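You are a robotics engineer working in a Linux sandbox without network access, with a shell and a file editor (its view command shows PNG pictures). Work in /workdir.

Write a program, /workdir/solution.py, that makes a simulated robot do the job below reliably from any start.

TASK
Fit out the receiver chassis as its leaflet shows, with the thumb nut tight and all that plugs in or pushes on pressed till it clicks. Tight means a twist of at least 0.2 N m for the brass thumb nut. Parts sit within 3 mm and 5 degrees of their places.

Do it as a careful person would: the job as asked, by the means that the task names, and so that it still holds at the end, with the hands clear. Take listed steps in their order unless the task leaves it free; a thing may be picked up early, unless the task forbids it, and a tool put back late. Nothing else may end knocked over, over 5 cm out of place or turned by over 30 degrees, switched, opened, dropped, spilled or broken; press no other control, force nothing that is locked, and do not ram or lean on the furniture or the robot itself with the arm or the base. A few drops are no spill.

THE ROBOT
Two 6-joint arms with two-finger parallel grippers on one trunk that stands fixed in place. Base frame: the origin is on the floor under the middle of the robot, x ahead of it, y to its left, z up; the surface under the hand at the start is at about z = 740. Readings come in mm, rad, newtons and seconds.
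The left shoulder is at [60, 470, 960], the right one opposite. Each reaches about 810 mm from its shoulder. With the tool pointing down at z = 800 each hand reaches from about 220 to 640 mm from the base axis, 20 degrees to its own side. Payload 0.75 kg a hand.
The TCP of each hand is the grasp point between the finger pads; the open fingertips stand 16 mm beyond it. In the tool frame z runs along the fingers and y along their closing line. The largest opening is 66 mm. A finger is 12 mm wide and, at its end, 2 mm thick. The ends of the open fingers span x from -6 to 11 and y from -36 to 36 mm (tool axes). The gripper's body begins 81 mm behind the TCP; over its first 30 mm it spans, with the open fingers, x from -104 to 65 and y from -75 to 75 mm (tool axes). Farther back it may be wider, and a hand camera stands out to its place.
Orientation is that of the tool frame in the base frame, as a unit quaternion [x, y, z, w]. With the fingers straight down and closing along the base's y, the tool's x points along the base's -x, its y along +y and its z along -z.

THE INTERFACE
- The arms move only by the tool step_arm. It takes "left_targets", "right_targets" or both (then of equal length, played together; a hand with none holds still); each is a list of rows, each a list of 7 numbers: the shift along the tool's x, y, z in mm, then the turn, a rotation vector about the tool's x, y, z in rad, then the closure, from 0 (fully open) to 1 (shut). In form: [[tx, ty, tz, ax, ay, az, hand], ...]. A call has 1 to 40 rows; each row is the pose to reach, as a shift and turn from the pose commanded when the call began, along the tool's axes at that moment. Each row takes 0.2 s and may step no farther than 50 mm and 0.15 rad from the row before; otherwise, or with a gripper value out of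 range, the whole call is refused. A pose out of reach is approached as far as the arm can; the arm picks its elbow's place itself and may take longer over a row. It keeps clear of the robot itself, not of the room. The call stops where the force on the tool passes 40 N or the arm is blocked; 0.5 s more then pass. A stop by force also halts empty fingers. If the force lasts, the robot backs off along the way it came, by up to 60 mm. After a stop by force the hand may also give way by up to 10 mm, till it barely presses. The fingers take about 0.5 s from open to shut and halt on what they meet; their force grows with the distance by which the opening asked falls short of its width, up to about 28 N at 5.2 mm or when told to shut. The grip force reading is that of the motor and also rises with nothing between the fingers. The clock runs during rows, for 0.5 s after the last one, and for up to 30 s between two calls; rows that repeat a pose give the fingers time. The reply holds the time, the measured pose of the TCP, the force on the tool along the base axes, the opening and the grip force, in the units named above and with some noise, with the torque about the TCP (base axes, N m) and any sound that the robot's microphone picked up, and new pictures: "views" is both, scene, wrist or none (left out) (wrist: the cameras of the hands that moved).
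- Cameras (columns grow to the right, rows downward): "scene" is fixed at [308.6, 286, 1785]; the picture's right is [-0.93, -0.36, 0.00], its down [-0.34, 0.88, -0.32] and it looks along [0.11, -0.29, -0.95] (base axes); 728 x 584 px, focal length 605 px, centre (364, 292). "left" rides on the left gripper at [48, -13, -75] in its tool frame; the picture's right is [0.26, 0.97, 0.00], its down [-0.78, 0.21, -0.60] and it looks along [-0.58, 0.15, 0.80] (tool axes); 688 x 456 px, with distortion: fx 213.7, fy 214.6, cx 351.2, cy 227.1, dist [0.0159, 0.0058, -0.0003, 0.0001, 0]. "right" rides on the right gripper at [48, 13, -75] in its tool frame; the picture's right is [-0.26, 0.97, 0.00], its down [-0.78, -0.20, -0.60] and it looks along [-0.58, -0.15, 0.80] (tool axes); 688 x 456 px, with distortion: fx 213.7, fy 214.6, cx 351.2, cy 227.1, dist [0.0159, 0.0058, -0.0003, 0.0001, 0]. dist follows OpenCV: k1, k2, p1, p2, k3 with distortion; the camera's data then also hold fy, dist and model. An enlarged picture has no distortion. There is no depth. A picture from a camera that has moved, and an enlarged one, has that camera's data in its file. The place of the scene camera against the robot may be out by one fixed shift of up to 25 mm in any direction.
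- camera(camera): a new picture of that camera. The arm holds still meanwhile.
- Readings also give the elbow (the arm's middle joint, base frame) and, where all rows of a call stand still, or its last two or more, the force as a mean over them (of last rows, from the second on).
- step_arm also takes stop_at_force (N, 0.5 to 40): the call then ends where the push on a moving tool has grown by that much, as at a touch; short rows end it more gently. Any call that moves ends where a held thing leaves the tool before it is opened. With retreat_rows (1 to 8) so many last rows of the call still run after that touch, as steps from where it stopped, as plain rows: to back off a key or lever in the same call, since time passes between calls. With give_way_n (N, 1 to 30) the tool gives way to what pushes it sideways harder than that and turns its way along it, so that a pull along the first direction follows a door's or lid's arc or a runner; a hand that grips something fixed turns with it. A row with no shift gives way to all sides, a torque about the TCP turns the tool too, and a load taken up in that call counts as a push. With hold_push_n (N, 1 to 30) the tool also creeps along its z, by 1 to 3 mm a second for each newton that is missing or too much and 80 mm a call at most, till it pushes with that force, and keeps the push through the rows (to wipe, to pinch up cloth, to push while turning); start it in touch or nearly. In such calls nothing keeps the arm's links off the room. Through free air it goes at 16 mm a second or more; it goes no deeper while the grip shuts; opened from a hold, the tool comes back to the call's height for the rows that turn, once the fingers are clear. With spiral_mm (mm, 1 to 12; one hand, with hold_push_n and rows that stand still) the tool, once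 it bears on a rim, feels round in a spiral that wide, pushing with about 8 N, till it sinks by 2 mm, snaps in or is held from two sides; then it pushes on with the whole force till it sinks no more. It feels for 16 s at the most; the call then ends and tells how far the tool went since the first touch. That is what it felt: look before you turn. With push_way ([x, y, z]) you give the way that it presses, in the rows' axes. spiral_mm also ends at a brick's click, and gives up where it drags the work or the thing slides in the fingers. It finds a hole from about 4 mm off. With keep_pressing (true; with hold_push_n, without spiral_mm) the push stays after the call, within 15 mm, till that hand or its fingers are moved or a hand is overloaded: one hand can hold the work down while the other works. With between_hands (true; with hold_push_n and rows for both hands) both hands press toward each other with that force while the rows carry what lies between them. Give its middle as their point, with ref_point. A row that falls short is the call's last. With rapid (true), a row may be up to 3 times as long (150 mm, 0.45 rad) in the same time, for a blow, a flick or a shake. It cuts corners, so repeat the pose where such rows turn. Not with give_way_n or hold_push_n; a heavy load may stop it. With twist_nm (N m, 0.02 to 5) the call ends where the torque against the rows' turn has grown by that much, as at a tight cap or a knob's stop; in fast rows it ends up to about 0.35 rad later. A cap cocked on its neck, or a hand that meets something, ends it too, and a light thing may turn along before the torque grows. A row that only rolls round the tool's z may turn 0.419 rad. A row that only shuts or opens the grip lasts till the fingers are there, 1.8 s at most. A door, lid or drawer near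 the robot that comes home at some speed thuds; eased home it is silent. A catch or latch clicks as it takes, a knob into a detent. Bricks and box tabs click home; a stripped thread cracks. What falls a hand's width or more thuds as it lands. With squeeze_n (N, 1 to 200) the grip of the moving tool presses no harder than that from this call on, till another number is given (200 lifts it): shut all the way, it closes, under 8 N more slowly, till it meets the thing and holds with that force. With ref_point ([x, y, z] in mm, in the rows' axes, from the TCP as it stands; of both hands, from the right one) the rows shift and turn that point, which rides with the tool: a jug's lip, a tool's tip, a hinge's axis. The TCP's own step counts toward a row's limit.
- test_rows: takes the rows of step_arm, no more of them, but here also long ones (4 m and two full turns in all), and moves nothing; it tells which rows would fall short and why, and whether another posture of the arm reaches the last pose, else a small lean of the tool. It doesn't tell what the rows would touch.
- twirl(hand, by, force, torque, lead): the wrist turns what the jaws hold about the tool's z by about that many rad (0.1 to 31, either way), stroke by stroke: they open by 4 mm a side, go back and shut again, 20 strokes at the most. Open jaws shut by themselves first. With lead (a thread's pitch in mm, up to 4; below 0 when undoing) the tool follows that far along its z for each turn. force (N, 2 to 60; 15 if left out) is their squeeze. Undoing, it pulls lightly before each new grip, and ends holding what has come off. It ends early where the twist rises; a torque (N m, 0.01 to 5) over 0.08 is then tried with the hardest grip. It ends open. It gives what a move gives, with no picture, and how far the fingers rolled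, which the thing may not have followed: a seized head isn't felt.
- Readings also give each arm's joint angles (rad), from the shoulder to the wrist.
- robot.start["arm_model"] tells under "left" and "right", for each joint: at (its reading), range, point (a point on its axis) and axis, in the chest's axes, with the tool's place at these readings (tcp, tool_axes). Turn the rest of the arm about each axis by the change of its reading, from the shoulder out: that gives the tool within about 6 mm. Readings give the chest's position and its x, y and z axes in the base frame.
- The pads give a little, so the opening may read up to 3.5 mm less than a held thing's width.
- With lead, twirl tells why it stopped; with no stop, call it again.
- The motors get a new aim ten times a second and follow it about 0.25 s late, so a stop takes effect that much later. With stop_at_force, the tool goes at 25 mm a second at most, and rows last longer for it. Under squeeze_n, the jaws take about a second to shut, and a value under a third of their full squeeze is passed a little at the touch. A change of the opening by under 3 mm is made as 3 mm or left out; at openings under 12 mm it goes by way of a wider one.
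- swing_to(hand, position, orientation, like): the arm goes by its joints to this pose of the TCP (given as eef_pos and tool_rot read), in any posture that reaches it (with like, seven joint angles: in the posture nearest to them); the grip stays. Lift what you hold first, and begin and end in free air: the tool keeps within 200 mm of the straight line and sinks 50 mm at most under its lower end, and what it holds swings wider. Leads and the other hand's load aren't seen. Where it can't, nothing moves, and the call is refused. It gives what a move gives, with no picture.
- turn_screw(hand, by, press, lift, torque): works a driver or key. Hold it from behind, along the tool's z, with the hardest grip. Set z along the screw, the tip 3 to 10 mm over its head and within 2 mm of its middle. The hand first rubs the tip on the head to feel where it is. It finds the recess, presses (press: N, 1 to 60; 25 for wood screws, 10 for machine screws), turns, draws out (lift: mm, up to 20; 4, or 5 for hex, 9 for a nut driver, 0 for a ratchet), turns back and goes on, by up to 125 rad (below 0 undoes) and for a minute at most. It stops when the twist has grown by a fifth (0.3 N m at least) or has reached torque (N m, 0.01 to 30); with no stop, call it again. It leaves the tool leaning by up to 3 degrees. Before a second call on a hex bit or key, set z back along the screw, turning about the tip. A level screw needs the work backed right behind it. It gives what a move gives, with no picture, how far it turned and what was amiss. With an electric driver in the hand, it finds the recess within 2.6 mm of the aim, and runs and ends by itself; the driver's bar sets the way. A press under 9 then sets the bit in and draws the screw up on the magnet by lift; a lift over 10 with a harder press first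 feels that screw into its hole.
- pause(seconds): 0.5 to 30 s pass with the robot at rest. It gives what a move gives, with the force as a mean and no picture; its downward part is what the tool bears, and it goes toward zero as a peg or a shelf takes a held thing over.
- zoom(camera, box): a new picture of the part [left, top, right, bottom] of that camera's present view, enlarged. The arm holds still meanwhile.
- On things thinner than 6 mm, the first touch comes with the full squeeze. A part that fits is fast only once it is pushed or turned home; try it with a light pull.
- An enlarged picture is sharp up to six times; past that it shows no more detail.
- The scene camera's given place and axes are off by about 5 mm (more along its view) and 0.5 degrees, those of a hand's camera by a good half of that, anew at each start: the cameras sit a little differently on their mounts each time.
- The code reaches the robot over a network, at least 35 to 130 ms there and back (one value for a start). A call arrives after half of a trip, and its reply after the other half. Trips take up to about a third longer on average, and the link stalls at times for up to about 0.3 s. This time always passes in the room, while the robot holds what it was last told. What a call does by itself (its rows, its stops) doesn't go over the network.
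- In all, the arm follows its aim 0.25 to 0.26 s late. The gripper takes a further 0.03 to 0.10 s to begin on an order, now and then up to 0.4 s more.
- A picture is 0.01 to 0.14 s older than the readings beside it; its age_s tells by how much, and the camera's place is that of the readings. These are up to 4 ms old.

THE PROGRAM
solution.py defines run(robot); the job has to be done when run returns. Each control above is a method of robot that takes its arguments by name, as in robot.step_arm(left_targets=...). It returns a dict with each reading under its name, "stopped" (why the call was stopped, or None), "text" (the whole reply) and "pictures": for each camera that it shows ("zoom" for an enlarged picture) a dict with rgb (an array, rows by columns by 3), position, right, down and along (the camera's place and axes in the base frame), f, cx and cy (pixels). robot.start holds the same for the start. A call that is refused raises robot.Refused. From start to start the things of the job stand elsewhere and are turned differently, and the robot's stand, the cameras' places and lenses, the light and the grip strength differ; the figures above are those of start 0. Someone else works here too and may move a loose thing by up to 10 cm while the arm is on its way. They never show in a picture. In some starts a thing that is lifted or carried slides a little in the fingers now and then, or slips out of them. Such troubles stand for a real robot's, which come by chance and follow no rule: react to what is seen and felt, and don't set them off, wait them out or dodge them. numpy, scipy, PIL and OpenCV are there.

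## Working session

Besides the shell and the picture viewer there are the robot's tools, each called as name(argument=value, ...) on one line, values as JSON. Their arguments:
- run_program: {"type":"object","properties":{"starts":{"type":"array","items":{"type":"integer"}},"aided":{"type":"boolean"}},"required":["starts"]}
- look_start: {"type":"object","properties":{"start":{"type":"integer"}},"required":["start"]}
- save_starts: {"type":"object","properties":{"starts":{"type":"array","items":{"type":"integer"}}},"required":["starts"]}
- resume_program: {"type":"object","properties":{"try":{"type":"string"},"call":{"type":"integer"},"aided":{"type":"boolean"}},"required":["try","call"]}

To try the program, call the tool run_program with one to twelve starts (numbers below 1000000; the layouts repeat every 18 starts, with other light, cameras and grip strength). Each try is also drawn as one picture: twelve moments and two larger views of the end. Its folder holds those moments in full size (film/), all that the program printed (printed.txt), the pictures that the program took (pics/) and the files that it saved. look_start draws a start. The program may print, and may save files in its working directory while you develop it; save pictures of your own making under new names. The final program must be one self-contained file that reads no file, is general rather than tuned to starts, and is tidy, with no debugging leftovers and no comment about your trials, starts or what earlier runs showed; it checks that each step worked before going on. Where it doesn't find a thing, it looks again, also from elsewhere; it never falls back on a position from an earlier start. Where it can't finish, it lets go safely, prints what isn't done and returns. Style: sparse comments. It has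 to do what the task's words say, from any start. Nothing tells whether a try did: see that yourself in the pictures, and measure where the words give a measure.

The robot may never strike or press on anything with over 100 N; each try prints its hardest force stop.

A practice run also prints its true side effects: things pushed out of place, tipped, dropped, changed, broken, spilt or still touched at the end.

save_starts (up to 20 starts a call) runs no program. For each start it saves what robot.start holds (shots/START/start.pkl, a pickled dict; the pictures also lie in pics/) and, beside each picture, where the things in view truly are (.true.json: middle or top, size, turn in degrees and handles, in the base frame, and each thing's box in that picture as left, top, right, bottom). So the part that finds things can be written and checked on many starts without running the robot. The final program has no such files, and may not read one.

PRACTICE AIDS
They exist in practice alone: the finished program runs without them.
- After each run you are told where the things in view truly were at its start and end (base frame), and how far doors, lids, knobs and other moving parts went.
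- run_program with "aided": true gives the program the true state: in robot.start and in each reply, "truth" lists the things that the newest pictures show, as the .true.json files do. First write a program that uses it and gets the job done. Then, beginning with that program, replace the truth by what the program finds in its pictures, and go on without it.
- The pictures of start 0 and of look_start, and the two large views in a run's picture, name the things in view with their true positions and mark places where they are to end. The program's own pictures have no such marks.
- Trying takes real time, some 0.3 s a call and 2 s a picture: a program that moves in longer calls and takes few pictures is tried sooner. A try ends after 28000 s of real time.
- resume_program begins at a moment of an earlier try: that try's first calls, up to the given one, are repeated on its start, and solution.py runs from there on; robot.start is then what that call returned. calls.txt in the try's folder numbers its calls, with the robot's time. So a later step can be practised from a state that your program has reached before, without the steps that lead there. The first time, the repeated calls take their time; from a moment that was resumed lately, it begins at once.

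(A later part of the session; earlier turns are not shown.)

```bash
cd /workdir && cat src/a_head.py src/c_models.py src/d_fit.py
```

```text
"""Fits out the receiver chassis as its leaflet shows."""
import re
from copy import copy
from functools import cached_property
from itertools import product

import cv2
import numpy as np
from scipy.linalg import block_diag
from scipy.ndimage import gaussian_filter1d
from scipy.spatial import ConvexHull
from scipy.spatial.transform import Rotation

UP = np.array([0.0, 0.0, 1.0])
TABLE = 740.0


def turn(vector):
    return Rotation.from_rotvec(vector).as_matrix()


def turn_of(matrix):
    return Rotation.from_matrix(matrix).as_rotvec()


def unit(v):
    return v / np.maximum(np.linalg.norm(v, axis=-1, keepdims=True), 1e-9)


def norm(v):
    return float(np.linalg.norm(v))


def pose(position=(0, 0, 0), axes=None):
    T = np.eye(4)
    T[:3, 3] = position
    if axes is not None:
        T[:3, :3] = axes
    return T


def inverse(T):
    return pose(-T[:3, :3].T @ T[:3, 3], T[:3, :3].T)


def apply(T, points):
    return np.asarray(points, float) @ T[:3, :3].T + T[:3, 3]


def nudged(T, twist):
    """T shifted by twist[:3] and turned about its own origin by twist[3:]."""
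    return pose(T[:3, 3] + twist[:3], turn(twist[3:]) @ T[:3, :3])


def raised(T, height):
    return pose(T[:3, 3] + height * UP, T[:3, :3])


def gap(A, B):
    """The twist that takes B to A."""
    return np.r_[A[:3, 3] - B[:3, 3], turn_of(A[:3, :3] @ B[:3, :3].T)]


# ---------------------------------------------------------------- the kit

BLACK, BROWN, CREAM, STEEL = (52, 49, 47), (72, 48, 36), (225, 214, 190), (145, 145, 143)
RED, YELLOW, GREEN, BLUE = (170, 52, 40), (232, 176, 38), (60, 122, 70), (55, 80, 150)
COPPER, BRASS, WIRE = (140, 68, 26), (128, 88, 22), (105, 42, 12)
MIRROR, MICA, SHEEN, DECK_GREY = (72, 68, 62), (152, 152, 150), (130, 114, 97), (135, 128, 120)

DECK = 46.0
SOCKETS = {
    "long": (-64, 130, (127, 38, 30)), "medium": (-64, 82, (162, 124, 26)), "short": (-64, 34, (41, 89, 51)),
    "ECH3": (0, 74, (100, 33, 28)), "IF1": (0, 22, (141, 81, 47)), "EF1": (0, -30, None),
    "IF2": (0, -82, (141, 81, 47)), "EF2": (0, -134, None),
    "volts": (64, 44, (178, 166, 147)), "EL3": (64, -14, (40, 37, 38)), "32uF": (64, -72, (39, 58, 114)),
    "AZ1": (64, -130, (149, 120, 55)),
}
SHAFTS = {"volume": (-66, -24), "tone": (-66, -76), "tuning": (-66, -130)}
POST = (60.5, 109.8)


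def socket_shape(ring):
    start = [(19.6, 0, ring), (16.8, 0, ring)] if ring else [(16.8, 0, BROWN)]
    return Round(*start, (16.8, 12.5, BROWN), (14.8, 14, BROWN), (13.1, 12.2, BROWN), (13.1, 2, (55, 30, 16)),
                 (10.9, 2, (40, 24, 14)), (0, 2, ring or (50, 32, 22)))


def chassis_bodies(place):
    """The bare chassis; place is the middle of its deck."""
    x, y = 97.5, 160.0
    post = Round((27, 0, BLACK), (27, 0.4, BLACK), (9, 0.4, (39, 36, 34)), (9, 20, CREAM), (6.5, 24, CREAM),
                 (2.5, 24, CREAM), (2.5, 52, (205, 190, 170)), (1.8, 52.5, SHEEN), (0, 52.5, SHEEN))
    shaft = Round((6, 0, BRASS), (6, 3.1, BRASS), (3, 3.1, BRASS), (3, 13.1, SHEEN), (1.6, 14.3, SHEEN), (0, 14.3, SHEEN))
    bodies = [Body("deck", Block(box((-x, x), (-y, y), (-40, -0.05)), DECK_GREY), place),
              Body("vanes", Block(box((-23.5, 16.5), (101, 154), (0, 31)), (110, 108, 108)), place),
              Body("post", post, place @ pose((*POST, 0)))]
    bodies += [Body(name, socket_shape(s[2]), place @ pose((*s[:2], 0))) for name, s in SOCKETS.items()]
    return bodies + [Body(name, shaft, place @ pose((*s, 0))) for name, s in SHAFTS.items()]


def surroundings(place):
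    """What to keep away from: the leaflet that leans behind the chassis, and the kit that lies to its left."""
    leaflet = box((190, 330), (-228, 208), (-DECK,)) + box((335,), (-228, 208), (220,))
    return [Body("leaflet", Block(leaflet, GREY), place), Body("other kit", Block(box((-125, 200), (392, 700), (-DECK, 25)), GREY), place)]


def plug_foot(colour, collar=14.8):
    return [(0, 0, colour), (11.8, 0, colour), (12.6, 0.8, colour), (12.6, 12.1, colour), (collar, 12.1, colour), (collar, 20.6, colour)]


def coil(colour):
    return Round(*plug_foot(colour), (13.8, 22, colour), (11.8, 22, colour), (11.8, 28, colour), (12.4, 28, colour), (12.4, 42.3, COPPER),
                 (11.8, 42.3, colour), (11.8, 56.9, colour), (11, 58, colour), (3.8, 58, colour), (0, 58, BLACK))


def can(colour, radius, height):
    return Round(*plug_foot(BLACK, radius), (radius, 21.3, BLACK), (radius, height - 3.3, colour), (radius - 3.2, height, colour),
                 (5, height, colour), (0, height, SHEEN))


def bulb(belly, middle, neck, height, colour):
    return Round(*plug_foot(BLACK), (12.7, 21.7, BLACK), (belly - 1.8, middle - 13, colour), (belly, middle, colour),
                 (belly - 0.8, middle + 8, colour), (11.3, neck, colour), (11, height - 8.7, MIRROR), (9.8, height - 5.2, MIRROR),
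                 (5.6, height - 1.4, MIRROR), (0, height, MIRROR))


def clear_tube(height):
    """What shows of a clear tube: its foot and the works inside the glass."""
    return Round(*plug_foot(BLACK), (13.2, 22, BLACK), (6.8, 22, MIRROR), (6.8, 29.2, STEEL), (10.4, 29.2, MICA), (10.4, 29.6, MICA),
                 (6.8, 29.6, MICA), (6.8, height - 18.3, STEEL), (10.4, height - 18.3, MICA), (10.4, height - 17.9, MICA),
                 (0, height - 17.9, MICA), (0, height - 7.1, STEEL), (10.6, height - 7.1, STEEL), (8, height - 2.3, (122, 115, 110)),
                 (0, height - 2.3, SHEEN))


def knob(colour, radius):
    return Round((0, 0, colour), (radius, 0, colour), (radius, 2.3, colour), (radius - 2.1, 3, colour), (radius - 2, 15.7, colour),
                 (radius - 2.6, 17.9, colour), (radius - 5, 17.9, colour), (0, 17.9, (138, 96, 28)))


SHAPES = {
    "transformer": Round((11, 0, WIRE), (26.5, 0, WIRE), (28, 3, WIRE), (28, 7, WIRE), (28, 21.2, (215, 195, 105)), (28, 23.8, WIRE),
                         (26.7, 27, WIRE), (24, 28, WIRE), (13, 28, WIRE), (10.8, 26.6, WIRE), (10.8, 0, (45, 22, 10))),
    "plate": Round((3, 0, STEEL), (21.9, 0, STEEL), (21.9, 2.5, STEEL), (8.8, 2.5, (126, 116, 105)), (8.8, 12, (175, 175, 170)),
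                   (4, 12, (127, 116, 103)), (3, 10.5, SHEEN), (3, 0, (55, 52, 46))),
    "nut": Round((3, 0, BRASS), (8, 0, BRASS), (8, 6, BRASS), (12.2, 6, BRASS), (12.2, 13.8, BRASS), (11.5, 15, BRASS),
                 (3, 15, (114, 74, 13)), (3, 0, (55, 36, 11))),
    "black knob": knob((46, 44, 42), 11.9), "brown knob": knob((68, 44, 34), 17.9),
    "voltage plug": Round(*plug_foot(CREAM), (13.5, 21.8, CREAM), (12.5, 21.8, CREAM), (12.5, 35.8, CREAM), (0, 35.8, CREAM)),
    "red coil": coil(RED), "yellow coil": coil(YELLOW), "green coil": coil(GREEN),
    "copper can": can((130, 64, 26), 16.8, 70), "capacitor": can(BLUE, 15.7, 76),
    "short tube": clear_tube(76), "tall tube": clear_tube(104),
    "screen": Round((18, 0, STEEL), (19.6, 0, STEEL), (19.6, 8, (118, 120, 122)), (18.6, 9, (175, 168, 162)), (18.6, 79.5, STEEL), (17, 82.2, STEEL),
                    (8.7, 82.5, (172, 146, 120)), (8.7, 40, (85, 80, 75)), (0, 40, (70, 66, 62))),
    "red tube": bulb(16.3, 46.5, 69, 84, (123, 40, 30)), "yellow tube": bulb(17.6, 52, 76, 92, (139, 111, 47)),
}
GLASS = {"short tube": bulb(15, 44, 62, 76, MICA), "tall tube": bulb(19.5, 58, 88, 104, MICA)}

# Width where a part is gripped, and heights above its foot that suit the fingertips, the best first.
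GRIPS = {
    "transformer": (56, (9, 13)), "plate": (18, (4.5,)), "nut": (24.4, (5,)), "black knob": (20, (5,)), "brown knob": (32, (5,)),
    "voltage plug": (25.4, (23.5,)), "red coil": (24, (34, 42)), "yellow coil": (24, (34, 42)), "green coil": (24, (34, 42)),
    "copper can": (34, (44, 52)), "capacitor": (32, (50, 58)), "screen": (39, (60, 67)),
    "short tube": (23, (60,)), "tall tube": (23, (86,)), "red tube": (23, (67,)), "yellow tube": (23, (76,)),
}
# Height of a part's foot above the deck where it first meets its seat, where it rests, and where it is home.
LEVELS = {"transformer": (24, 1, 1), "plate": (52.5, 29, 29), "nut": (52.5, 47.5, 41),
          "black knob": (14, 5.3, 4), "brown knob": (14, 5.3, 4), "screen": (78, 1.8, 0.5)}
SEATS = {"post": POST, **SHAFTS, **{name: socket[:2] for name, socket in SOCKETS.items()}}
STEPS = [
    [("transformer", "post")], [("plate", "post")], [("nut", "post")],
    [("black knob", "volume"), ("black knob", "tone"), ("brown knob", "tuning")],
    [("voltage plug", "volts"), ("green coil", "short"), ("yellow coil", "medium"), ("red coil", "long")],
    [("capacitor", "32uF"), ("copper can", "IF2"), ("copper can", "IF1")],
    [("short tube", "EF1"), ("short tube", "EF2")],
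    [("screen", "EF1"), ("screen", "EF2")],
    [("tall tube", "EL3"), ("yellow tube", "AZ1"), ("red tube", "ECH3")],
]


def levels(kind):
    return LEVELS.get(kind, (13, 3.3, 2))


# ---------------------------------------------------------------- fitting shapes to pictures

class View:
    """A picture with its lens. Camera axes are right, down and along."""

    def __init__(self, picture):
        self.rgb = cv2.GaussianBlur(np.asarray(picture["rgb"], np.float32), (0, 0), 0.7)
        self.f = np.array([picture["f"], picture.get("fy") or picture["f"]], float)
        self.dist = np.zeros(5) if picture.get("dist") is None else np.asarray(picture["dist"], float)
        self.centre = np.array([picture["cx"], picture["cy"]], float) - (0 if self.dist.any() else 0.5)
        self.size = np.array(self.rgb.shape[1::-1])
        u, _, v = np.linalg.svd(np.column_stack([picture["right"], picture["down"], picture["along"]]))
        self.given = pose(picture["position"], u @ v)
        self.hidden = np.zeros(self.rgb.shape[:2], np.uint8)

    def pixels(self, points):
        xy = points[..., :2] / np.maximum(points[..., 2:], 1e-3)
        x, y = xy[..., 0], xy[..., 1]
        k1, k2, p1, p2, k3 = self.dist
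        r2 = np.minimum(x * x + y * y, 5.0)
        bent = xy * (1 + r2 * (k1 + r2 * (k2 + r2 * k3)))[..., None]
        bent += np.stack([2 * p1 * x * y + p2 * (r2 + 2 * x * x), p1 * (r2 + 2 * y * y) + 2 * p2 * x * y], -1)
        return bent * self.f + self.centre

    def rays(self, pixels):
        ray = np.concatenate([(pixels - self.centre) / self.f, np.ones(pixels.shape[:-1] + (1,))], -1)
        for _ in range(8 if self.dist.any() else 0):
            ray[..., :2] += 0.8 * (pixels - self.pixels(ray)) / self.f
        return unit(ray)

    def slopes(self, points):
        """How the pixels change with the points: (n, 2, 3)."""
        return np.stack([self.pixels(points + d) - self.pixels(points - d) for d in 0.05 * np.eye(3)], -1) / 0.1

    def shows(self, points, margin=3):
        pixels = self.pixels(points)
        inside = (points[..., 2] > 15) & ((pixels > margin) & (pixels < self.size - 1 - margin)).all(-1)
        pixels = np.clip(pixels, 0, self.size - 1).astype(int)
        return inside & ((self.hidden[pixels[..., 1], pixels[..., 0]] == 0) | (margin < 0))

    def sample(self, pixels):
        grid = pixels.reshape(len(pixels), -1, 2).astype(np.float32)
        values = cv2.remap(self.rgb, grid, None, cv2.INTER_LINEAR, borderMode=cv2.BORDER_REPLICATE)
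        return values.reshape(pixels.shape[:-1] + (3,))


class Outline:
    """The edges of the chosen bodies that a view should show, with the change of colour across each."""

    def __init__(self, view, camera, bodies, chosen, spacing=5.0):
        eye, to_camera = camera[:3, 3], inverse(camera)
        parts = [[np.zeros((0, 3))], [np.zeros((0, 3))], [np.zeros(0)], [np.zeros(0, int)]]
        for number in chosen:
            body = bodies[number]
            if not isinstance(body.shape, Round):
                continue
            middle = apply(to_camera @ body.place, body.shape.middle)
            span = body.shape.reach / max(middle[2], 1) * view.f[0] * 2
            if middle[2] < -body.shape.reach or (middle[2] > body.shape.reach and not view.shows(middle, -span)):
                continue
            local, tangent, place = body.shape.edges(apply(inverse(body.place), eye), spacing * norm(middle) / view.f[0])
            for store, values in zip(parts, (local, tangent @ body.place[:3, :3].T, place, np.full(len(local), number))):
                store.append(values)
        local, tangent, place, owner = (np.concatenate(p) for p in parts)
        self.view, self.local, self.profile, self.owner = view, local, place, owner
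        points = apply(to_camera, self.world(bodies))
        keep = np.flatnonzero(view.shows(points))
        points, slopes = points[keep], view.slopes(points[keep])
        way = unit(np.einsum("nij,nj->ni", slopes, tangent[keep] @ camera[:3, :3]))
        normal = np.c_[-way[:, 1], way[:, 0]]
        across = np.einsum("nij,nj->ni", np.linalg.pinv(slopes), normal)

        def look(index, offset):
            both = np.vstack([points[index] + offset * across[index], points[index] - offset * across[index]])
            return [v.reshape(2, len(index), *v.shape[1:]) for v in cast(eye, unit(both) @ camera[:3, :3].T, bodies)]

        seen = np.arange(len(keep))
        seen = seen[look(seen, 0.1)[0].max(0) > np.linalg.norm(points, axis=1) - 0.3]
        depth, colour, hit = look(seen, 1.3)
        step = colour[0] - colour[1]
        strong = np.linalg.norm(step, axis=1) > 28
        distance = np.linalg.norm(points[seen], axis=1)
        brink = (hit[0] != hit[1]) & (hit == owner[keep[seen]]).any(0)
        good = (strong | brink) & (depth.min(0) > distance - 8)
        self.step = np.where(strong[:, None], unit(step), 0)[good]
        self.normal = normal[seen[good]]
        keep = keep[seen[good]]
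        self.local, self.profile, self.owner = local[keep], place[keep], owner[keep]

    def world(self, bodies):
        places = np.array([body.place for body in bodies])[self.owner]
        return np.einsum("nij,nj->ni", places[:, :3, :3], self.local) + places[:, :3, 3]

    def strength(self, pixels, offsets):
        """How much the picture looks like each edge, at these offsets along its normal."""
        along = np.c_[self.normal[:, 1], -self.normal[:, 0]][:, None]
        grid = pixels[:, None] + offsets[None, :, None] * self.normal[:, None]
        half = 0.8 * self.normal[:, None]
        change = sum(self.view.sample(grid + k * along + half) - self.view.sample(grid + k * along - half)
                     for k in (-1.5, 0, 1.5)) / 3
        size = np.linalg.norm(change, axis=-1)
        match = np.einsum("nsc,nc->ns", change, self.step)
        return np.where(self.step.any(1)[:, None], 1.6 * match - 0.6 * size, 0.7 * size)

    def measure(self, pixels, reach):
        """Offset to the likeliest edge within reach, and the trust in it."""
        pitch = max(0.5, reach / 16)
        offsets = np.arange(-reach - pitch, reach + 1.5 * pitch, pitch)
        s = self.strength(pixels, offsets)
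        peak = (s[:, 1:-1] >= s[:, :-2]) & (s[:, 1:-1] > s[:, 2:]) & (s[:, 1:-1] > 3)
        worth = np.where(peak, s[:, 1:-1] / (np.abs(s[:, 1:-1]) + 12), 0)
        best = (worth * np.exp(-1.0 * (offsets[1:-1] / reach) ** 2)).argmax(1)
        rows = np.arange(len(s))
        a, b, c = s[rows, best], s[rows, best + 1], s[rows, best + 2]
        fine = np.clip(0.5 * (a - c) / np.minimum(a - 2 * b + c, -1e-6), -0.5, 0.5)
        return offsets[best + 1] + fine * pitch, worth[rows, best]


def lean_axes(body):
    """The twists that a body's five freedoms stand for: three shifts and two leans."""
    B = np.zeros((6, 5))
    B[:3, :3], B[3:, 3:] = body.place[:3, :3], body.place[:3, :2]
    B[:3, 3:] = body.pivot * np.c_[body.place[:3, 1], -body.place[:3, 0]]
    return B


class Fit:
    """Moves the camera and the bodies in doubt till the edges of the chosen ones lie on those of the view.

    The bodies stay as they are; places tells where they fit. A carried body moves with the camera.
    """

    def __init__(self, view, camera, spread, bodies, chosen, reaches, start=None, doubts=None, carried=None):
        self.view, self.given, self.bodies = view, bodies, [copy(body) for body in bodies]
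        doubts = {bodies.index(body): (doubts or {}).get(body, body.doubt) for body in chosen}
        chosen, carried = list(doubts), bodies.index(carried) if carried else None
        loose = [n for n in chosen if doubts[n] is not None]
        slot = {n: slice(6 + 5 * i, 11 + 5 * i) for i, n in enumerate(loose)}
        bases = {n: lean_axes(bodies[n]) for n in loose}
        prior = block_diag(np.linalg.inv(spread), *[np.diag(doubts[n] ** -2.0) for n in loose])
        state = np.zeros(len(prior))
        if start is not None:
            state[:6] = gap(start, camera)

        def place():
            self.camera = nudged(camera, state[:6])
            for n in loose:
                moved = nudged(bodies[n].place, bases[n] @ state[slot[n]])
                self.bodies[n].place = self.camera @ inverse(camera) @ moved if n == carried else moved

        place()
        for reach in reaches:
            outline = Outline(view, self.camera, self.bodies, chosen)
            for _ in range(2):
                J, miss, trust = self.rows(outline, reach, slot, bases, len(state), carried)
                share = 1 / (1 + np.bincount(outline.owner, trust, len(bodies)) / 25)[outline.owner]
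                step = np.zeros(len(state))
                for _ in range(5):
                    weight = trust * share / (1 + ((miss - J @ step) / max(reach / 3, 0.7)) ** 2) ** 2 / max(reach / 4, 0.6) ** 2
                    information = J.T @ (J * weight[:, None]) + prior
                    step = np.linalg.solve(information, J.T @ (weight * miss) - prior @ state)
                state += step
                place()
        self.owner, self.agree = outline.owner, np.minimum(trust / 0.5, 1) * np.exp(-0.5 * ((miss - J @ step) / 0.9) ** 2)
        self.spread = np.linalg.inv(information)[:6, :6]
        self.places = {body: fitted.place for body, fitted in zip(bodies, self.bodies)}

    def edges_of(self, bodies):
        return np.isin(self.owner, [self.given.index(body) for body in bodies])

    def count(self, bodies):
        return int(self.edges_of(bodies).sum())

    def support(self, bodies):
        """The share of these bodies' edges that the picture bears out."""
        return float(self.agree[self.edges_of(bodies)].sum()) / max(self.count(bodies), 1)

    def rows(self, outline, reach, slot, bases, size, carried):
        J = np.zeros((len(outline.owner), size))
        if not len(J):
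            return J, np.zeros(0), np.zeros(0)
        world = outline.world(self.bodies)
        points = apply(inverse(self.camera), world)
        miss, trust = outline.measure(outline.view.pixels(points), reach)
        pull = np.einsum("ni,nij->nj", outline.normal, outline.view.slopes(points)) @ self.camera[:3, :3].T
        J[:, :6] = -np.c_[pull, np.cross(world - self.camera[:3, 3], pull)] * (outline.owner != carried)[:, None]
        for n in slot:
            own = outline.owner == n
            J[own, slot[n]] = np.c_[pull[own], np.cross(world[own] - self.bodies[n].foot, pull[own])] @ bases[n]
        return J, miss, trust


def spreads(shift, turn_by):
    return np.diag(np.r_[np.broadcast_to(shift, 3), np.broadcast_to(turn_by, 3)] ** 2.0)


FIXED = spreads(1e-3, 1e-6)


def standing(doubt):
    return np.array([doubt, doubt, 1e-2, 1e-4, 1e-4])
```

```bash
cd /workdir && cat src/b_shapes.py src/e_find.py src/g_hand.py
```

```text
# ---------------------------------------------------------------- shapes

GREY = (128, 128, 128)


def shaded(colour, upward):
    return np.asarray(colour, float) * (0.72 + 0.28 * np.clip(upward, -0.5, 1))[..., None]


class Round:
    """A solid of revolution. Rows are (radius, height, colour of the band that ends there)."""

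    def __init__(self, *rows):
        self.r = np.array([row[0] for row in rows], float)
        self.z = np.array([row[1] for row in rows], float)
        self.colour = np.array([row[2] for row in rows[1:]], float)
        self.height, self.radius = self.z.max(), self.r.max()
        self.middle = np.array([0, 0, (self.height + self.z.min()) / 2])
        self.reach = np.hypot(self.radius, self.height - self.middle[2]) + 0.1

    @cached_property
    def field(self):
        """Distance by radius and height, with the space under any overhang counted as solid."""
        along = np.arange(0, len(self.r) - 0.9, 0.2)
        r, z = (np.interp(along, np.arange(len(v)), v) for v in (self.r, self.z))
        return np.hypot(np.maximum(np.arange(90)[:, None, None] - r, 0), np.maximum(np.arange(170)[:, None] - z, 0)).min(-1)

    def distance(self, points):
        r, z = np.hypot(points[:, 0], points[:, 1]) + 0.5, points[:, 2] + 0.5
        return self.field[np.minimum(r, 89).astype(int), np.clip(z, 0, 169).astype(int)]

    def hit(self, eye, rays):
        dr, dz = np.diff(self.r), np.diff(self.z)
        flat = np.abs(dz) < 1e-6
        slope = dr / np.where(flat, 1, dz)
        dx, dy, dh = rays[:, :1], rays[:, 1:2], rays[:, 2:]
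        r_eye = self.r[:-1] + slope * (eye[2] - self.z[:-1])
        a = dx * dx + dy * dy - (slope * dh) ** 2
        b = eye[0] * dx + eye[1] * dy - r_eye * slope * dh
        c = eye[0] ** 2 + eye[1] ** 2 - r_eye ** 2
        with np.errstate(all="ignore"):
            t = (-b - np.sign(dz) * np.sqrt(b * b - a * c)) / a
            share = (eye[2] + t * dh - self.z[:-1]) / dz
            tf = (self.z[:-1][flat] - eye[2]) / dh
            t[:, flat] = tf
            share[:, flat] = (np.hypot(eye[0] + tf * dx, eye[1] + tf * dy) - self.r[:-1][flat]) / dr[flat]
            t = np.where((share >= 0) & (share <= 1) & (t > 0), t, np.inf)
        band = t.argmin(1)
        return t[np.arange(len(t)), band], shaded(self.colour, -dr / np.hypot(dr, dz))[band]

    def edges(self, eye, spacing):
        """Points and tangents along the rims and the outline, and the profile place of each."""
        points, tangents, places = [], [], []
        for i, (r, z) in enumerate(zip(self.r, self.z)):
            n = int(np.clip(2 * np.pi * r / spacing, 8, 72)) if r else 0
            a = (np.arange(n) + 0.37 * i) * 2 * np.pi / max(n, 1)
            points.append(np.c_[r * np.cos(a), r * np.sin(a), np.full(n, z)])
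            tangents.append(np.c_[-np.sin(a), np.cos(a), np.zeros(n)])
            places.append(np.full(n, float(i)))
        far, side = np.hypot(eye[0], eye[1]), np.arctan2(eye[1], eye[0])
        for i, (dr, dz) in enumerate(zip(np.diff(self.r), np.diff(self.z))):
            r_eye = self.r[i] + dr / dz * (eye[2] - self.z[i]) if dz > 1.5 else np.inf
            if abs(r_eye) >= far:
                continue
            n = int(np.clip(dz / spacing, 1, 20))
            s = (np.arange(n) + 0.5) / n
            for a in side + np.arccos(r_eye / far) * np.array([-1, 1]):
                r = self.r[i] + s * dr
                points.append(np.c_[r * np.cos(a), r * np.sin(a), self.z[i] + s * dz])
                tangents.append(np.tile(unit(np.array([dr * np.cos(a), dr * np.sin(a), dz])), (n, 1)))
                places.append(i + s)
        return np.vstack(points), np.vstack(tangents), np.concatenate(places)


class Block:
    """A convex solid round its corners. It hides things; its own edges aren't used."""

    def __init__(self, corners, colour):
        self.corners, self.colour = np.array(corners, float), colour
        self.planes = np.unique(ConvexHull(self.corners).equations.round(6), axis=0)
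        self.middle = (self.corners.min(0) + self.corners.max(0)) / 2
        self.reach = np.linalg.norm(self.corners - self.middle, axis=1).max()

    def distance(self, points):
        return np.maximum((points @ self.planes[:, :3].T + self.planes[:, 3]).max(1), 0)

    def hit(self, eye, rays):
        rate = rays @ self.planes[:, :3].T
        t = -(self.planes[:, :3] @ eye + self.planes[:, 3]) / np.where(rate == 0, 1e-12, rate)
        enter = np.where(rate < 0, t, -np.inf)
        first, last = enter.max(1), np.where(rate >= 0, t, np.inf).min(1)
        colours = shaded(self.colour, self.planes[:, 2])[enter.argmax(1)]
        return np.where((first < last) & (first > 0), first, np.inf), colours


def box(x, y, z):
    return [(a, b, c) for a in x for b in y for c in z]


class Body:
    """A shape at a place. Its doubt holds the spreads of its shift (mm) and of its lean (rad) about the pivot height."""

    def __init__(self, kind, shape, place, doubt=None):
        self.kind, self.shape, self.place, self.doubt = kind, shape, place, doubt
        self.seat, self.pivot, self.home, self.hidden = None, 0.0, False, False

    @property
    def outside(self):
        return GLASS.get(self.kind, self.shape)

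    @property
    def foot(self):
        return self.place[:3, 3]


def cast(eye, rays, bodies):
    """Depth, colour and body number of what each ray meets first."""
    depth = np.full(len(rays), 1e4)
    colour = np.tile(np.array(GREY, float), (len(rays), 1))
    owner = np.full(len(rays), -1)
    for number, body in enumerate(bodies):
        to_middle = apply(body.place, body.shape.middle) - eye
        along = rays @ to_middle
        near = np.flatnonzero((to_middle @ to_middle - along ** 2 < body.shape.reach ** 2)
                              & (along > -body.shape.reach) & (along - body.shape.reach < depth))
        if len(near):
            axes = body.place[:3, :3]
            t, c = body.shape.hit((eye - body.foot) @ axes, rays[near] @ axes)
            first = t < depth[near]
            near = near[first]
            depth[near], colour[near], owner[near] = t[first], c[first], number
    return depth, colour, owner


# ---------------------------------------------------------------- searching a picture

LEAST_WORTH = 0.62


def tints(rgb):
    """Brightness and hue, scaled so that a distance of one is a plain difference."""
    log = np.log(np.asarray(rgb, np.float32) + 14)
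    chroma = np.stack([log[..., 0] - log[..., 1], (log[..., 0] + log[..., 1]) / 2 - log[..., 2]], -1)
    chroma /= 0.13 + 0.22 * np.linalg.norm(chroma, axis=-1, keepdims=True)
    return np.concatenate([log.mean(-1, keepdims=True) / 0.42, chroma], -1).astype(np.float32)


def alike(a, b):
    d = a - b
    return np.exp(-0.5 * np.einsum("...c,...c->...", d, d))


def ridge_maps(rgb):
    """For eight directions, how near each pixel is to an edge that faces that way."""
    log = cv2.GaussianBlur(np.log(rgb + 14).astype(np.float32), (0, 0), 0.8)
    dx, dy = cv2.Sobel(log, -1, 1, 0, scale=0.125), cv2.Sobel(log, -1, 0, 1, scale=0.125)
    xx, yy, xy = (dx * dx).sum(-1), (dy * dy).sum(-1), (dx * dy).sum(-1)
    size, angle = np.sqrt(xx + yy), 0.5 * np.arctan2(2 * xy, xx - yy)
    strength = size ** 2 / (size ** 2 + 0.035 ** 2)
    maps = [strength * np.clip(np.cos(2 * (angle - k * np.pi / 8)) * 3 - 2, 0, 1) for k in range(8)]
    return np.vstack([cv2.GaussianBlur(cv2.dilate(m.astype(np.float32), np.ones((3, 3))), (0, 0), 1.0) for m in maps])


class Search:
    """Scores places for a set of bodies by the colours that they would show there."""

    def __init__(self, view, camera):
        self.view, self.camera = view, camera
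        points = apply(inverse(camera), grid((300, 720), (-340, 400), 10, TABLE))
        table = np.median(view.sample(view.pixels(points[view.shows(points)])[None]), axis=(0, 1))
        self.tints = tints(cv2.GaussianBlur(view.rgb, (0, 0), 1.0) * (128 / table))
        self.table = tints(GREY)
        self.ridges = ridge_maps(view.rgb * (128 / table))

    def pattern(self, bodies, pitch, most):
        """Points on and round the bodies, the tint of each, and which of them lie on the bodies."""
        eye, main = self.camera[:3, 3], bodies[0]
        middle = apply(main.place, main.shape.middle)
        way = unit(middle - eye)
        right = unit(np.cross(way, [1.0, 0.1, 0.2]))
        steps = np.arange(-main.shape.reach - 8, main.shape.reach + 8, pitch)
        plane = (middle + steps[:, None, None] * right + steps[None, :, None] * np.cross(way, right)).reshape(-1, 3)
        rays = unit(plane - eye)
        depth, colour, owner = cast(eye, rays, bodies)
        inside = (owner >= 0).reshape(len(steps), -1).astype(np.uint8)
        away = cv2.distanceTransform(1 - inside, cv2.DIST_L2, 3).ravel() * pitch
        _, band = np.unique(np.round(colour / 12), axis=0, return_inverse=True)
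        groups = [np.flatnonzero((band.ravel() == b) & (owner >= 0)) for b in np.unique(band)]
        groups = [g[np.linspace(0, len(g) - 1, min(most, (len(g) + 1) // 2)).astype(int)] for g in groups if len(g)]
        ring = np.flatnonzero((away > 3) & (away < 6.5))
        picks = np.concatenate(groups + [ring[np.linspace(0, len(ring) - 1, 18).astype(int)]])
        points = np.where(owner[:, None] >= 0, eye + rays * depth[:, None], plane)
        return points[picks], tints(colour[picks]), owner[picks] >= 0

    def scores(self, pattern, shifts):
        points, wanted, inside = pattern
        local = apply(inverse(self.camera), points)[None] + (shifts @ self.camera[:3, :3])[:, None]
        pixels = self.view.pixels(local.astype(np.float32)).astype(np.float32)
        seen = cv2.remap(self.tints, pixels, None, cv2.INTER_LINEAR, borderValue=tuple(map(float, self.table)))
        own, table = alike(seen, wanted), alike(seen, self.table)
        distinct = 1 - alike(wanted[inside], self.table)
        gain = ((own - table)[:, inside] @ distinct) / (distinct @ distinct)
        return gain * (0.5 + 0.5 * own[:, inside].mean(1)) * (0.6 + 0.4 * table[:, ~inside].mean(1))

    def edge_scores(self, body, shifts, most):
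        outline = Outline(self.view, self.camera, [body], [0])
        if len(outline.owner) < 8:
            return np.zeros(len(shifts))
        picks = np.linspace(0, len(outline.owner) - 1, min(most, len(outline.owner))).astype(int)
        local = apply(inverse(self.camera), outline.world([body])[picks])[None] + (shifts @ self.camera[:3, :3])[:, None]
        pixels = np.clip(self.view.pixels(local), 0, self.view.size - 1).round().astype(int)
        way = np.round(np.arctan2(outline.normal[picks, 1], outline.normal[picks, 0]) * 8 / np.pi).astype(int) % 8
        return self.ridges[pixels[..., 1] + way * self.view.size[1], pixels[..., 0]].mean(1)

    def chassis(self, place, bodies):
        """The best place for the chassis with the bodies that it carries."""
        points, wanted, inside = self.pattern(bodies, 3, 10)
        points, place = apply(inverse(place), points), pose((550, 0, TABLE + DECK))
        for span, pitch, angles in (((150, 260), 6, np.arange(-30, 31, 3)), ((7, 7), 1.5, np.arange(-2.5, 2.6, 0.5))):
            shifts = grid((-span[0], span[0]), (-span[1], span[1]), pitch)
            turned = [nudged(place, np.r_[0, 0, 0, angle * UP]) for angle in np.radians(angles)]
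            scores = np.array([self.scores((apply(T, points), wanted, inside), shifts) for T in turned])
            angle, shift = np.unravel_index(scores.argmax(), scores.shape)
            place = nudged(turned[angle], np.r_[shifts[shift], 0, 0, 0])
        return place

    def candidates(self, kind, places, count):
        """The best places on the table for a standing part, with their scores."""
        score = np.zeros(len(places))
        cells = np.floor(places[:, :2] / np.clip((self.camera[2, 3] - TABLE) / 5, 50, 110)) @ [1, 1000]
        for cell in np.unique(cells):
            own = np.flatnonzero(cells == cell)
            middle = places[own].mean(0)
            body, shifts = Body(kind, SHAPES[kind], pose(middle)), places[own] - middle
            score[own] = self.scores(self.pattern([body], 2.0, 7), shifts) + self.edge_scores(body, shifts, 50)
        found = []
        for _ in range(count):
            best = score.argmax()
            if score[best] <= 0.02:
                break
            body, shifts = Body(kind, SHAPES[kind], pose(places[best])), grid((-4, 4), (-4, 4), 0.8)
            colour = self.scores(self.pattern([body], 1.5, 20), shifts)
            fine = (colour + self.edge_scores(body, shifts, 200)).argmax()
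            found.append((colour[fine], places[best] + shifts[fine]))
            score[np.linalg.norm(places - places[best], axis=1) < 14] = 0
        return found


def grid(x, y, pitch, z=0.0):
    X, Y = np.meshgrid(np.arange(x[0], x[1] + 0.01, pitch), np.arange(y[0], y[1] + 0.01, pitch))
    return np.c_[X.ravel(), Y.ravel(), np.full(X.size, z)]


def find_parts(search, wanted, known, ruled_out, places):
    """The wanted kinds of part among the places, as bodies; known are the bodies already accounted for."""
    offers = []
    for kind in sorted(set(wanted)):
        for colour, foot in search.candidates(kind, places, 4 + 2 * wanted.count(kind)):
            body = Body(kind, SHAPES[kind], pose(foot), standing(1))
            fit = Fit(search.view, search.camera, FIXED, known + [body], [body], (5, 2.5), None, {body: standing(3)})
            body.place, body.worth = fit.places[body], fit.support([body]) * min(1, fit.count([body]) / 40) + 0.6 * max(colour, 0.15)
            body.why = (fit.support([body]), colour)
            offers.append(body)
    found, wanted = [], list(wanted)
    for body in sorted(offers, key=lambda body: -body.worth):
        taken = [other for other in known + found if other.kind in SHAPES] + [other for other in ruled_out if other.kind == body.kind]
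        if body.worth > LEAST_WORTH and body.kind in wanted and all(norm(other.foot - body.foot) > 22 for other in taken):
            found.append(body)
            wanted.remove(body.kind)
    search.offers = offers
    return found


# ---------------------------------------------------------------- the hand

# One finger in tool axes; y counts from its inner face at the tip.
FINGER_RIMS = np.array([[(-2.1, 0, 16), (-22.05, 5.45, -40)], [(7.65, 0, 16), (-2.1, 0, 16)], [(7.65, 2.5, 16), (14.1, 15.3, -15)]])
FINGER_PARTS = [
    box((-2.2, 7.8), (0, 2.5), (16,)) + box((-19.5, 18), (4.7, 23), (-32,)),
    box((-19.5, 19), (4.7, 23), (-32,)) + box((-23, 25), (5.5, 26), (-39,)) + box((-25, 27), (6.5, 26), (-48,)) + box((-19, 19), (6.5, 26), (-56, -73)),
]


def both_fingers(points, opening):
    one = np.asarray(points, float) + [0, opening / 2, 0]
    return np.stack([one, one * [1, -1, 1]])


def hide_fingers(view, mount, opening):
    for part in FINGER_PARTS:
        for finger in both_fingers(part, opening):
            points = apply(inverse(mount), finger)
            points[:, 2] = np.maximum(points[:, 2], 3)
            cv2.fillConvexPoly(view.hidden, cv2.convexHull(view.pixels(points).round().astype(np.int32)), 1)
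    view.hidden = cv2.dilate(view.hidden, np.ones((7, 7), np.uint8))


def find_mount(view, opening, mount):
    """Where the camera sits in the tool frame, from the fingers' outline."""
    shares = np.linspace(0.04, 0.96, 14)[:, None]
    points = both_fingers(FINGER_RIMS[:, :1] + shares * (FINGER_RIMS[:, 1:] - FINGER_RIMS[:, :1]), opening)
    pixels = view.pixels(apply(inverse(mount), points))
    inside = view.pixels(apply(inverse(mount), both_fingers([(2, 4, -5)], opening)))[:, None]
    normals = unit(np.gradient(pixels, axis=2))[..., ::-1] * [1, -1]
    normals *= np.sign(((pixels - inside) * normals).sum(-1, keepdims=True))
    points, normals = points.reshape(-1, 3), normals.reshape(-1, 2)
    shifts = np.stack(np.meshgrid(*[np.arange(-9, 9.1, 1.0)] * 3), -1).reshape(-1, 3)
    pixels = view.pixels(apply(inverse(mount), points[None, ::2] - shifts[:, None]))
    inner, outer = (np.log(view.sample(pixels + k * normals[::2]).mean(-1) + 15) for k in (-2.5, 2.5))
    state = np.r_[shifts[np.clip(outer - inner, -0.3, 0.6).mean(1).argmax()], 0, 0, 0]
    prior = np.linalg.inv(spreads(5, 0.005))
    for reach in (6, 4, 2.5, 2.5):
        camera, offsets = nudged(mount, state), np.arange(-reach, reach + 0.1, 0.25)
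        local = apply(inverse(camera), points)
        line = view.pixels(local)[:, None] + offsets[:, None] * normals[:, None]
        rise = (view.sample(line + normals[:, None]) - view.sample(line - normals[:, None])).mean(-1)
        pull = np.einsum("ni,nij->nj", normals, view.slopes(local)) @ camera[:3, :3].T
        J, miss = -np.c_[pull, np.cross(points - camera[:3, 3], pull)], offsets[rise.argmax(1)]
        step = np.zeros(6)
        for _ in range(6):
            weight = np.clip(rise.max(1) / 20, 0, 1) / (1 + ((miss - J @ step) / (reach / 3)) ** 2) ** 2 / 4
            step = np.linalg.solve(J.T @ (J * weight[:, None]) + prior, J.T @ (weight * miss) - prior @ state)
        state += step
    return nudged(mount, state)


def rough_camera(view, camera, spread, bodies):
    """The camera pose, within its spread, at which the bodies' colours fall best on the picture."""
    pixels = np.stack(np.meshgrid(*[np.arange(4, n - 4, 5.0) for n in view.size]), -1)
    rays, eye = view.rays(pixels.reshape(-1, 2)) @ camera[:3, :3].T, camera[:3, 3]
    depth, colour, owner = cast(eye, rays, bodies)
    depth = np.where(owner >= 0, depth, (TABLE - eye[2]) / np.minimum(rays[:, 2], -1e-3))
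    points = eye + rays * depth[:, None]
    usable = view.shows(apply(inverse(camera), points)) & (depth < 420)
    marked = np.array([isinstance(b.shape, Round) for b in bodies] + [False])[owner]
    around = cv2.dilate(marked.reshape(pixels.shape[:2]).astype(np.uint8), np.ones((7, 7))).ravel() > 0
    on, off = np.flatnonzero(usable & marked), np.flatnonzero(usable & around & ~marked)
    if min(len(on), len(off)) < 20:
        return camera
    plain = np.percentile(view.sample(pixels.reshape(1, -1, 2)[:, off])[0] / colour[off], 60, axis=0)
    dice = np.random.default_rng(0)
    odds = np.sqrt(1 / np.bincount(owner[on])[owner[on]])
    picks = np.r_[dice.choice(on, 240, p=odds / odds.sum()), dice.choice(off, 120)]
    wanted, local = tints(colour[picks]), (points[picks] - eye).astype(np.float32)
    mean, cover = np.zeros(6), spread
    for blur in (5, 4, 3, 2.5, 2, 1.5):
        picture = tints(cv2.GaussianBlur(view.rgb, (0, 0), blur) / plain)
        picture[view.hidden > 0] = 0
        twists = dice.multivariate_normal(mean, cover, 1500 if blur == 5 else 400)
        moved = ((local - twists[:, None, :3]) @ (turn(twists[:, 3:]) @ camera[:3, :3])).astype(np.float32)
        seen = cv2.remap(picture, view.pixels(moved).astype(np.float32), None, cv2.INTER_NEAREST)
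        score = np.where(seen[..., 0] == 0, 0.35, alike(seen, wanted)).mean(1)
        score -= 0.002 * np.einsum("ni,ij,nj->n", twists, np.linalg.inv(spread), twists)
        best = twists[np.argsort(-score)[:25]]
        mean, cover = best.mean(0), 1.3 * np.cov(best.T) + 0.002 * spread
    return nudged(camera, mean)
```

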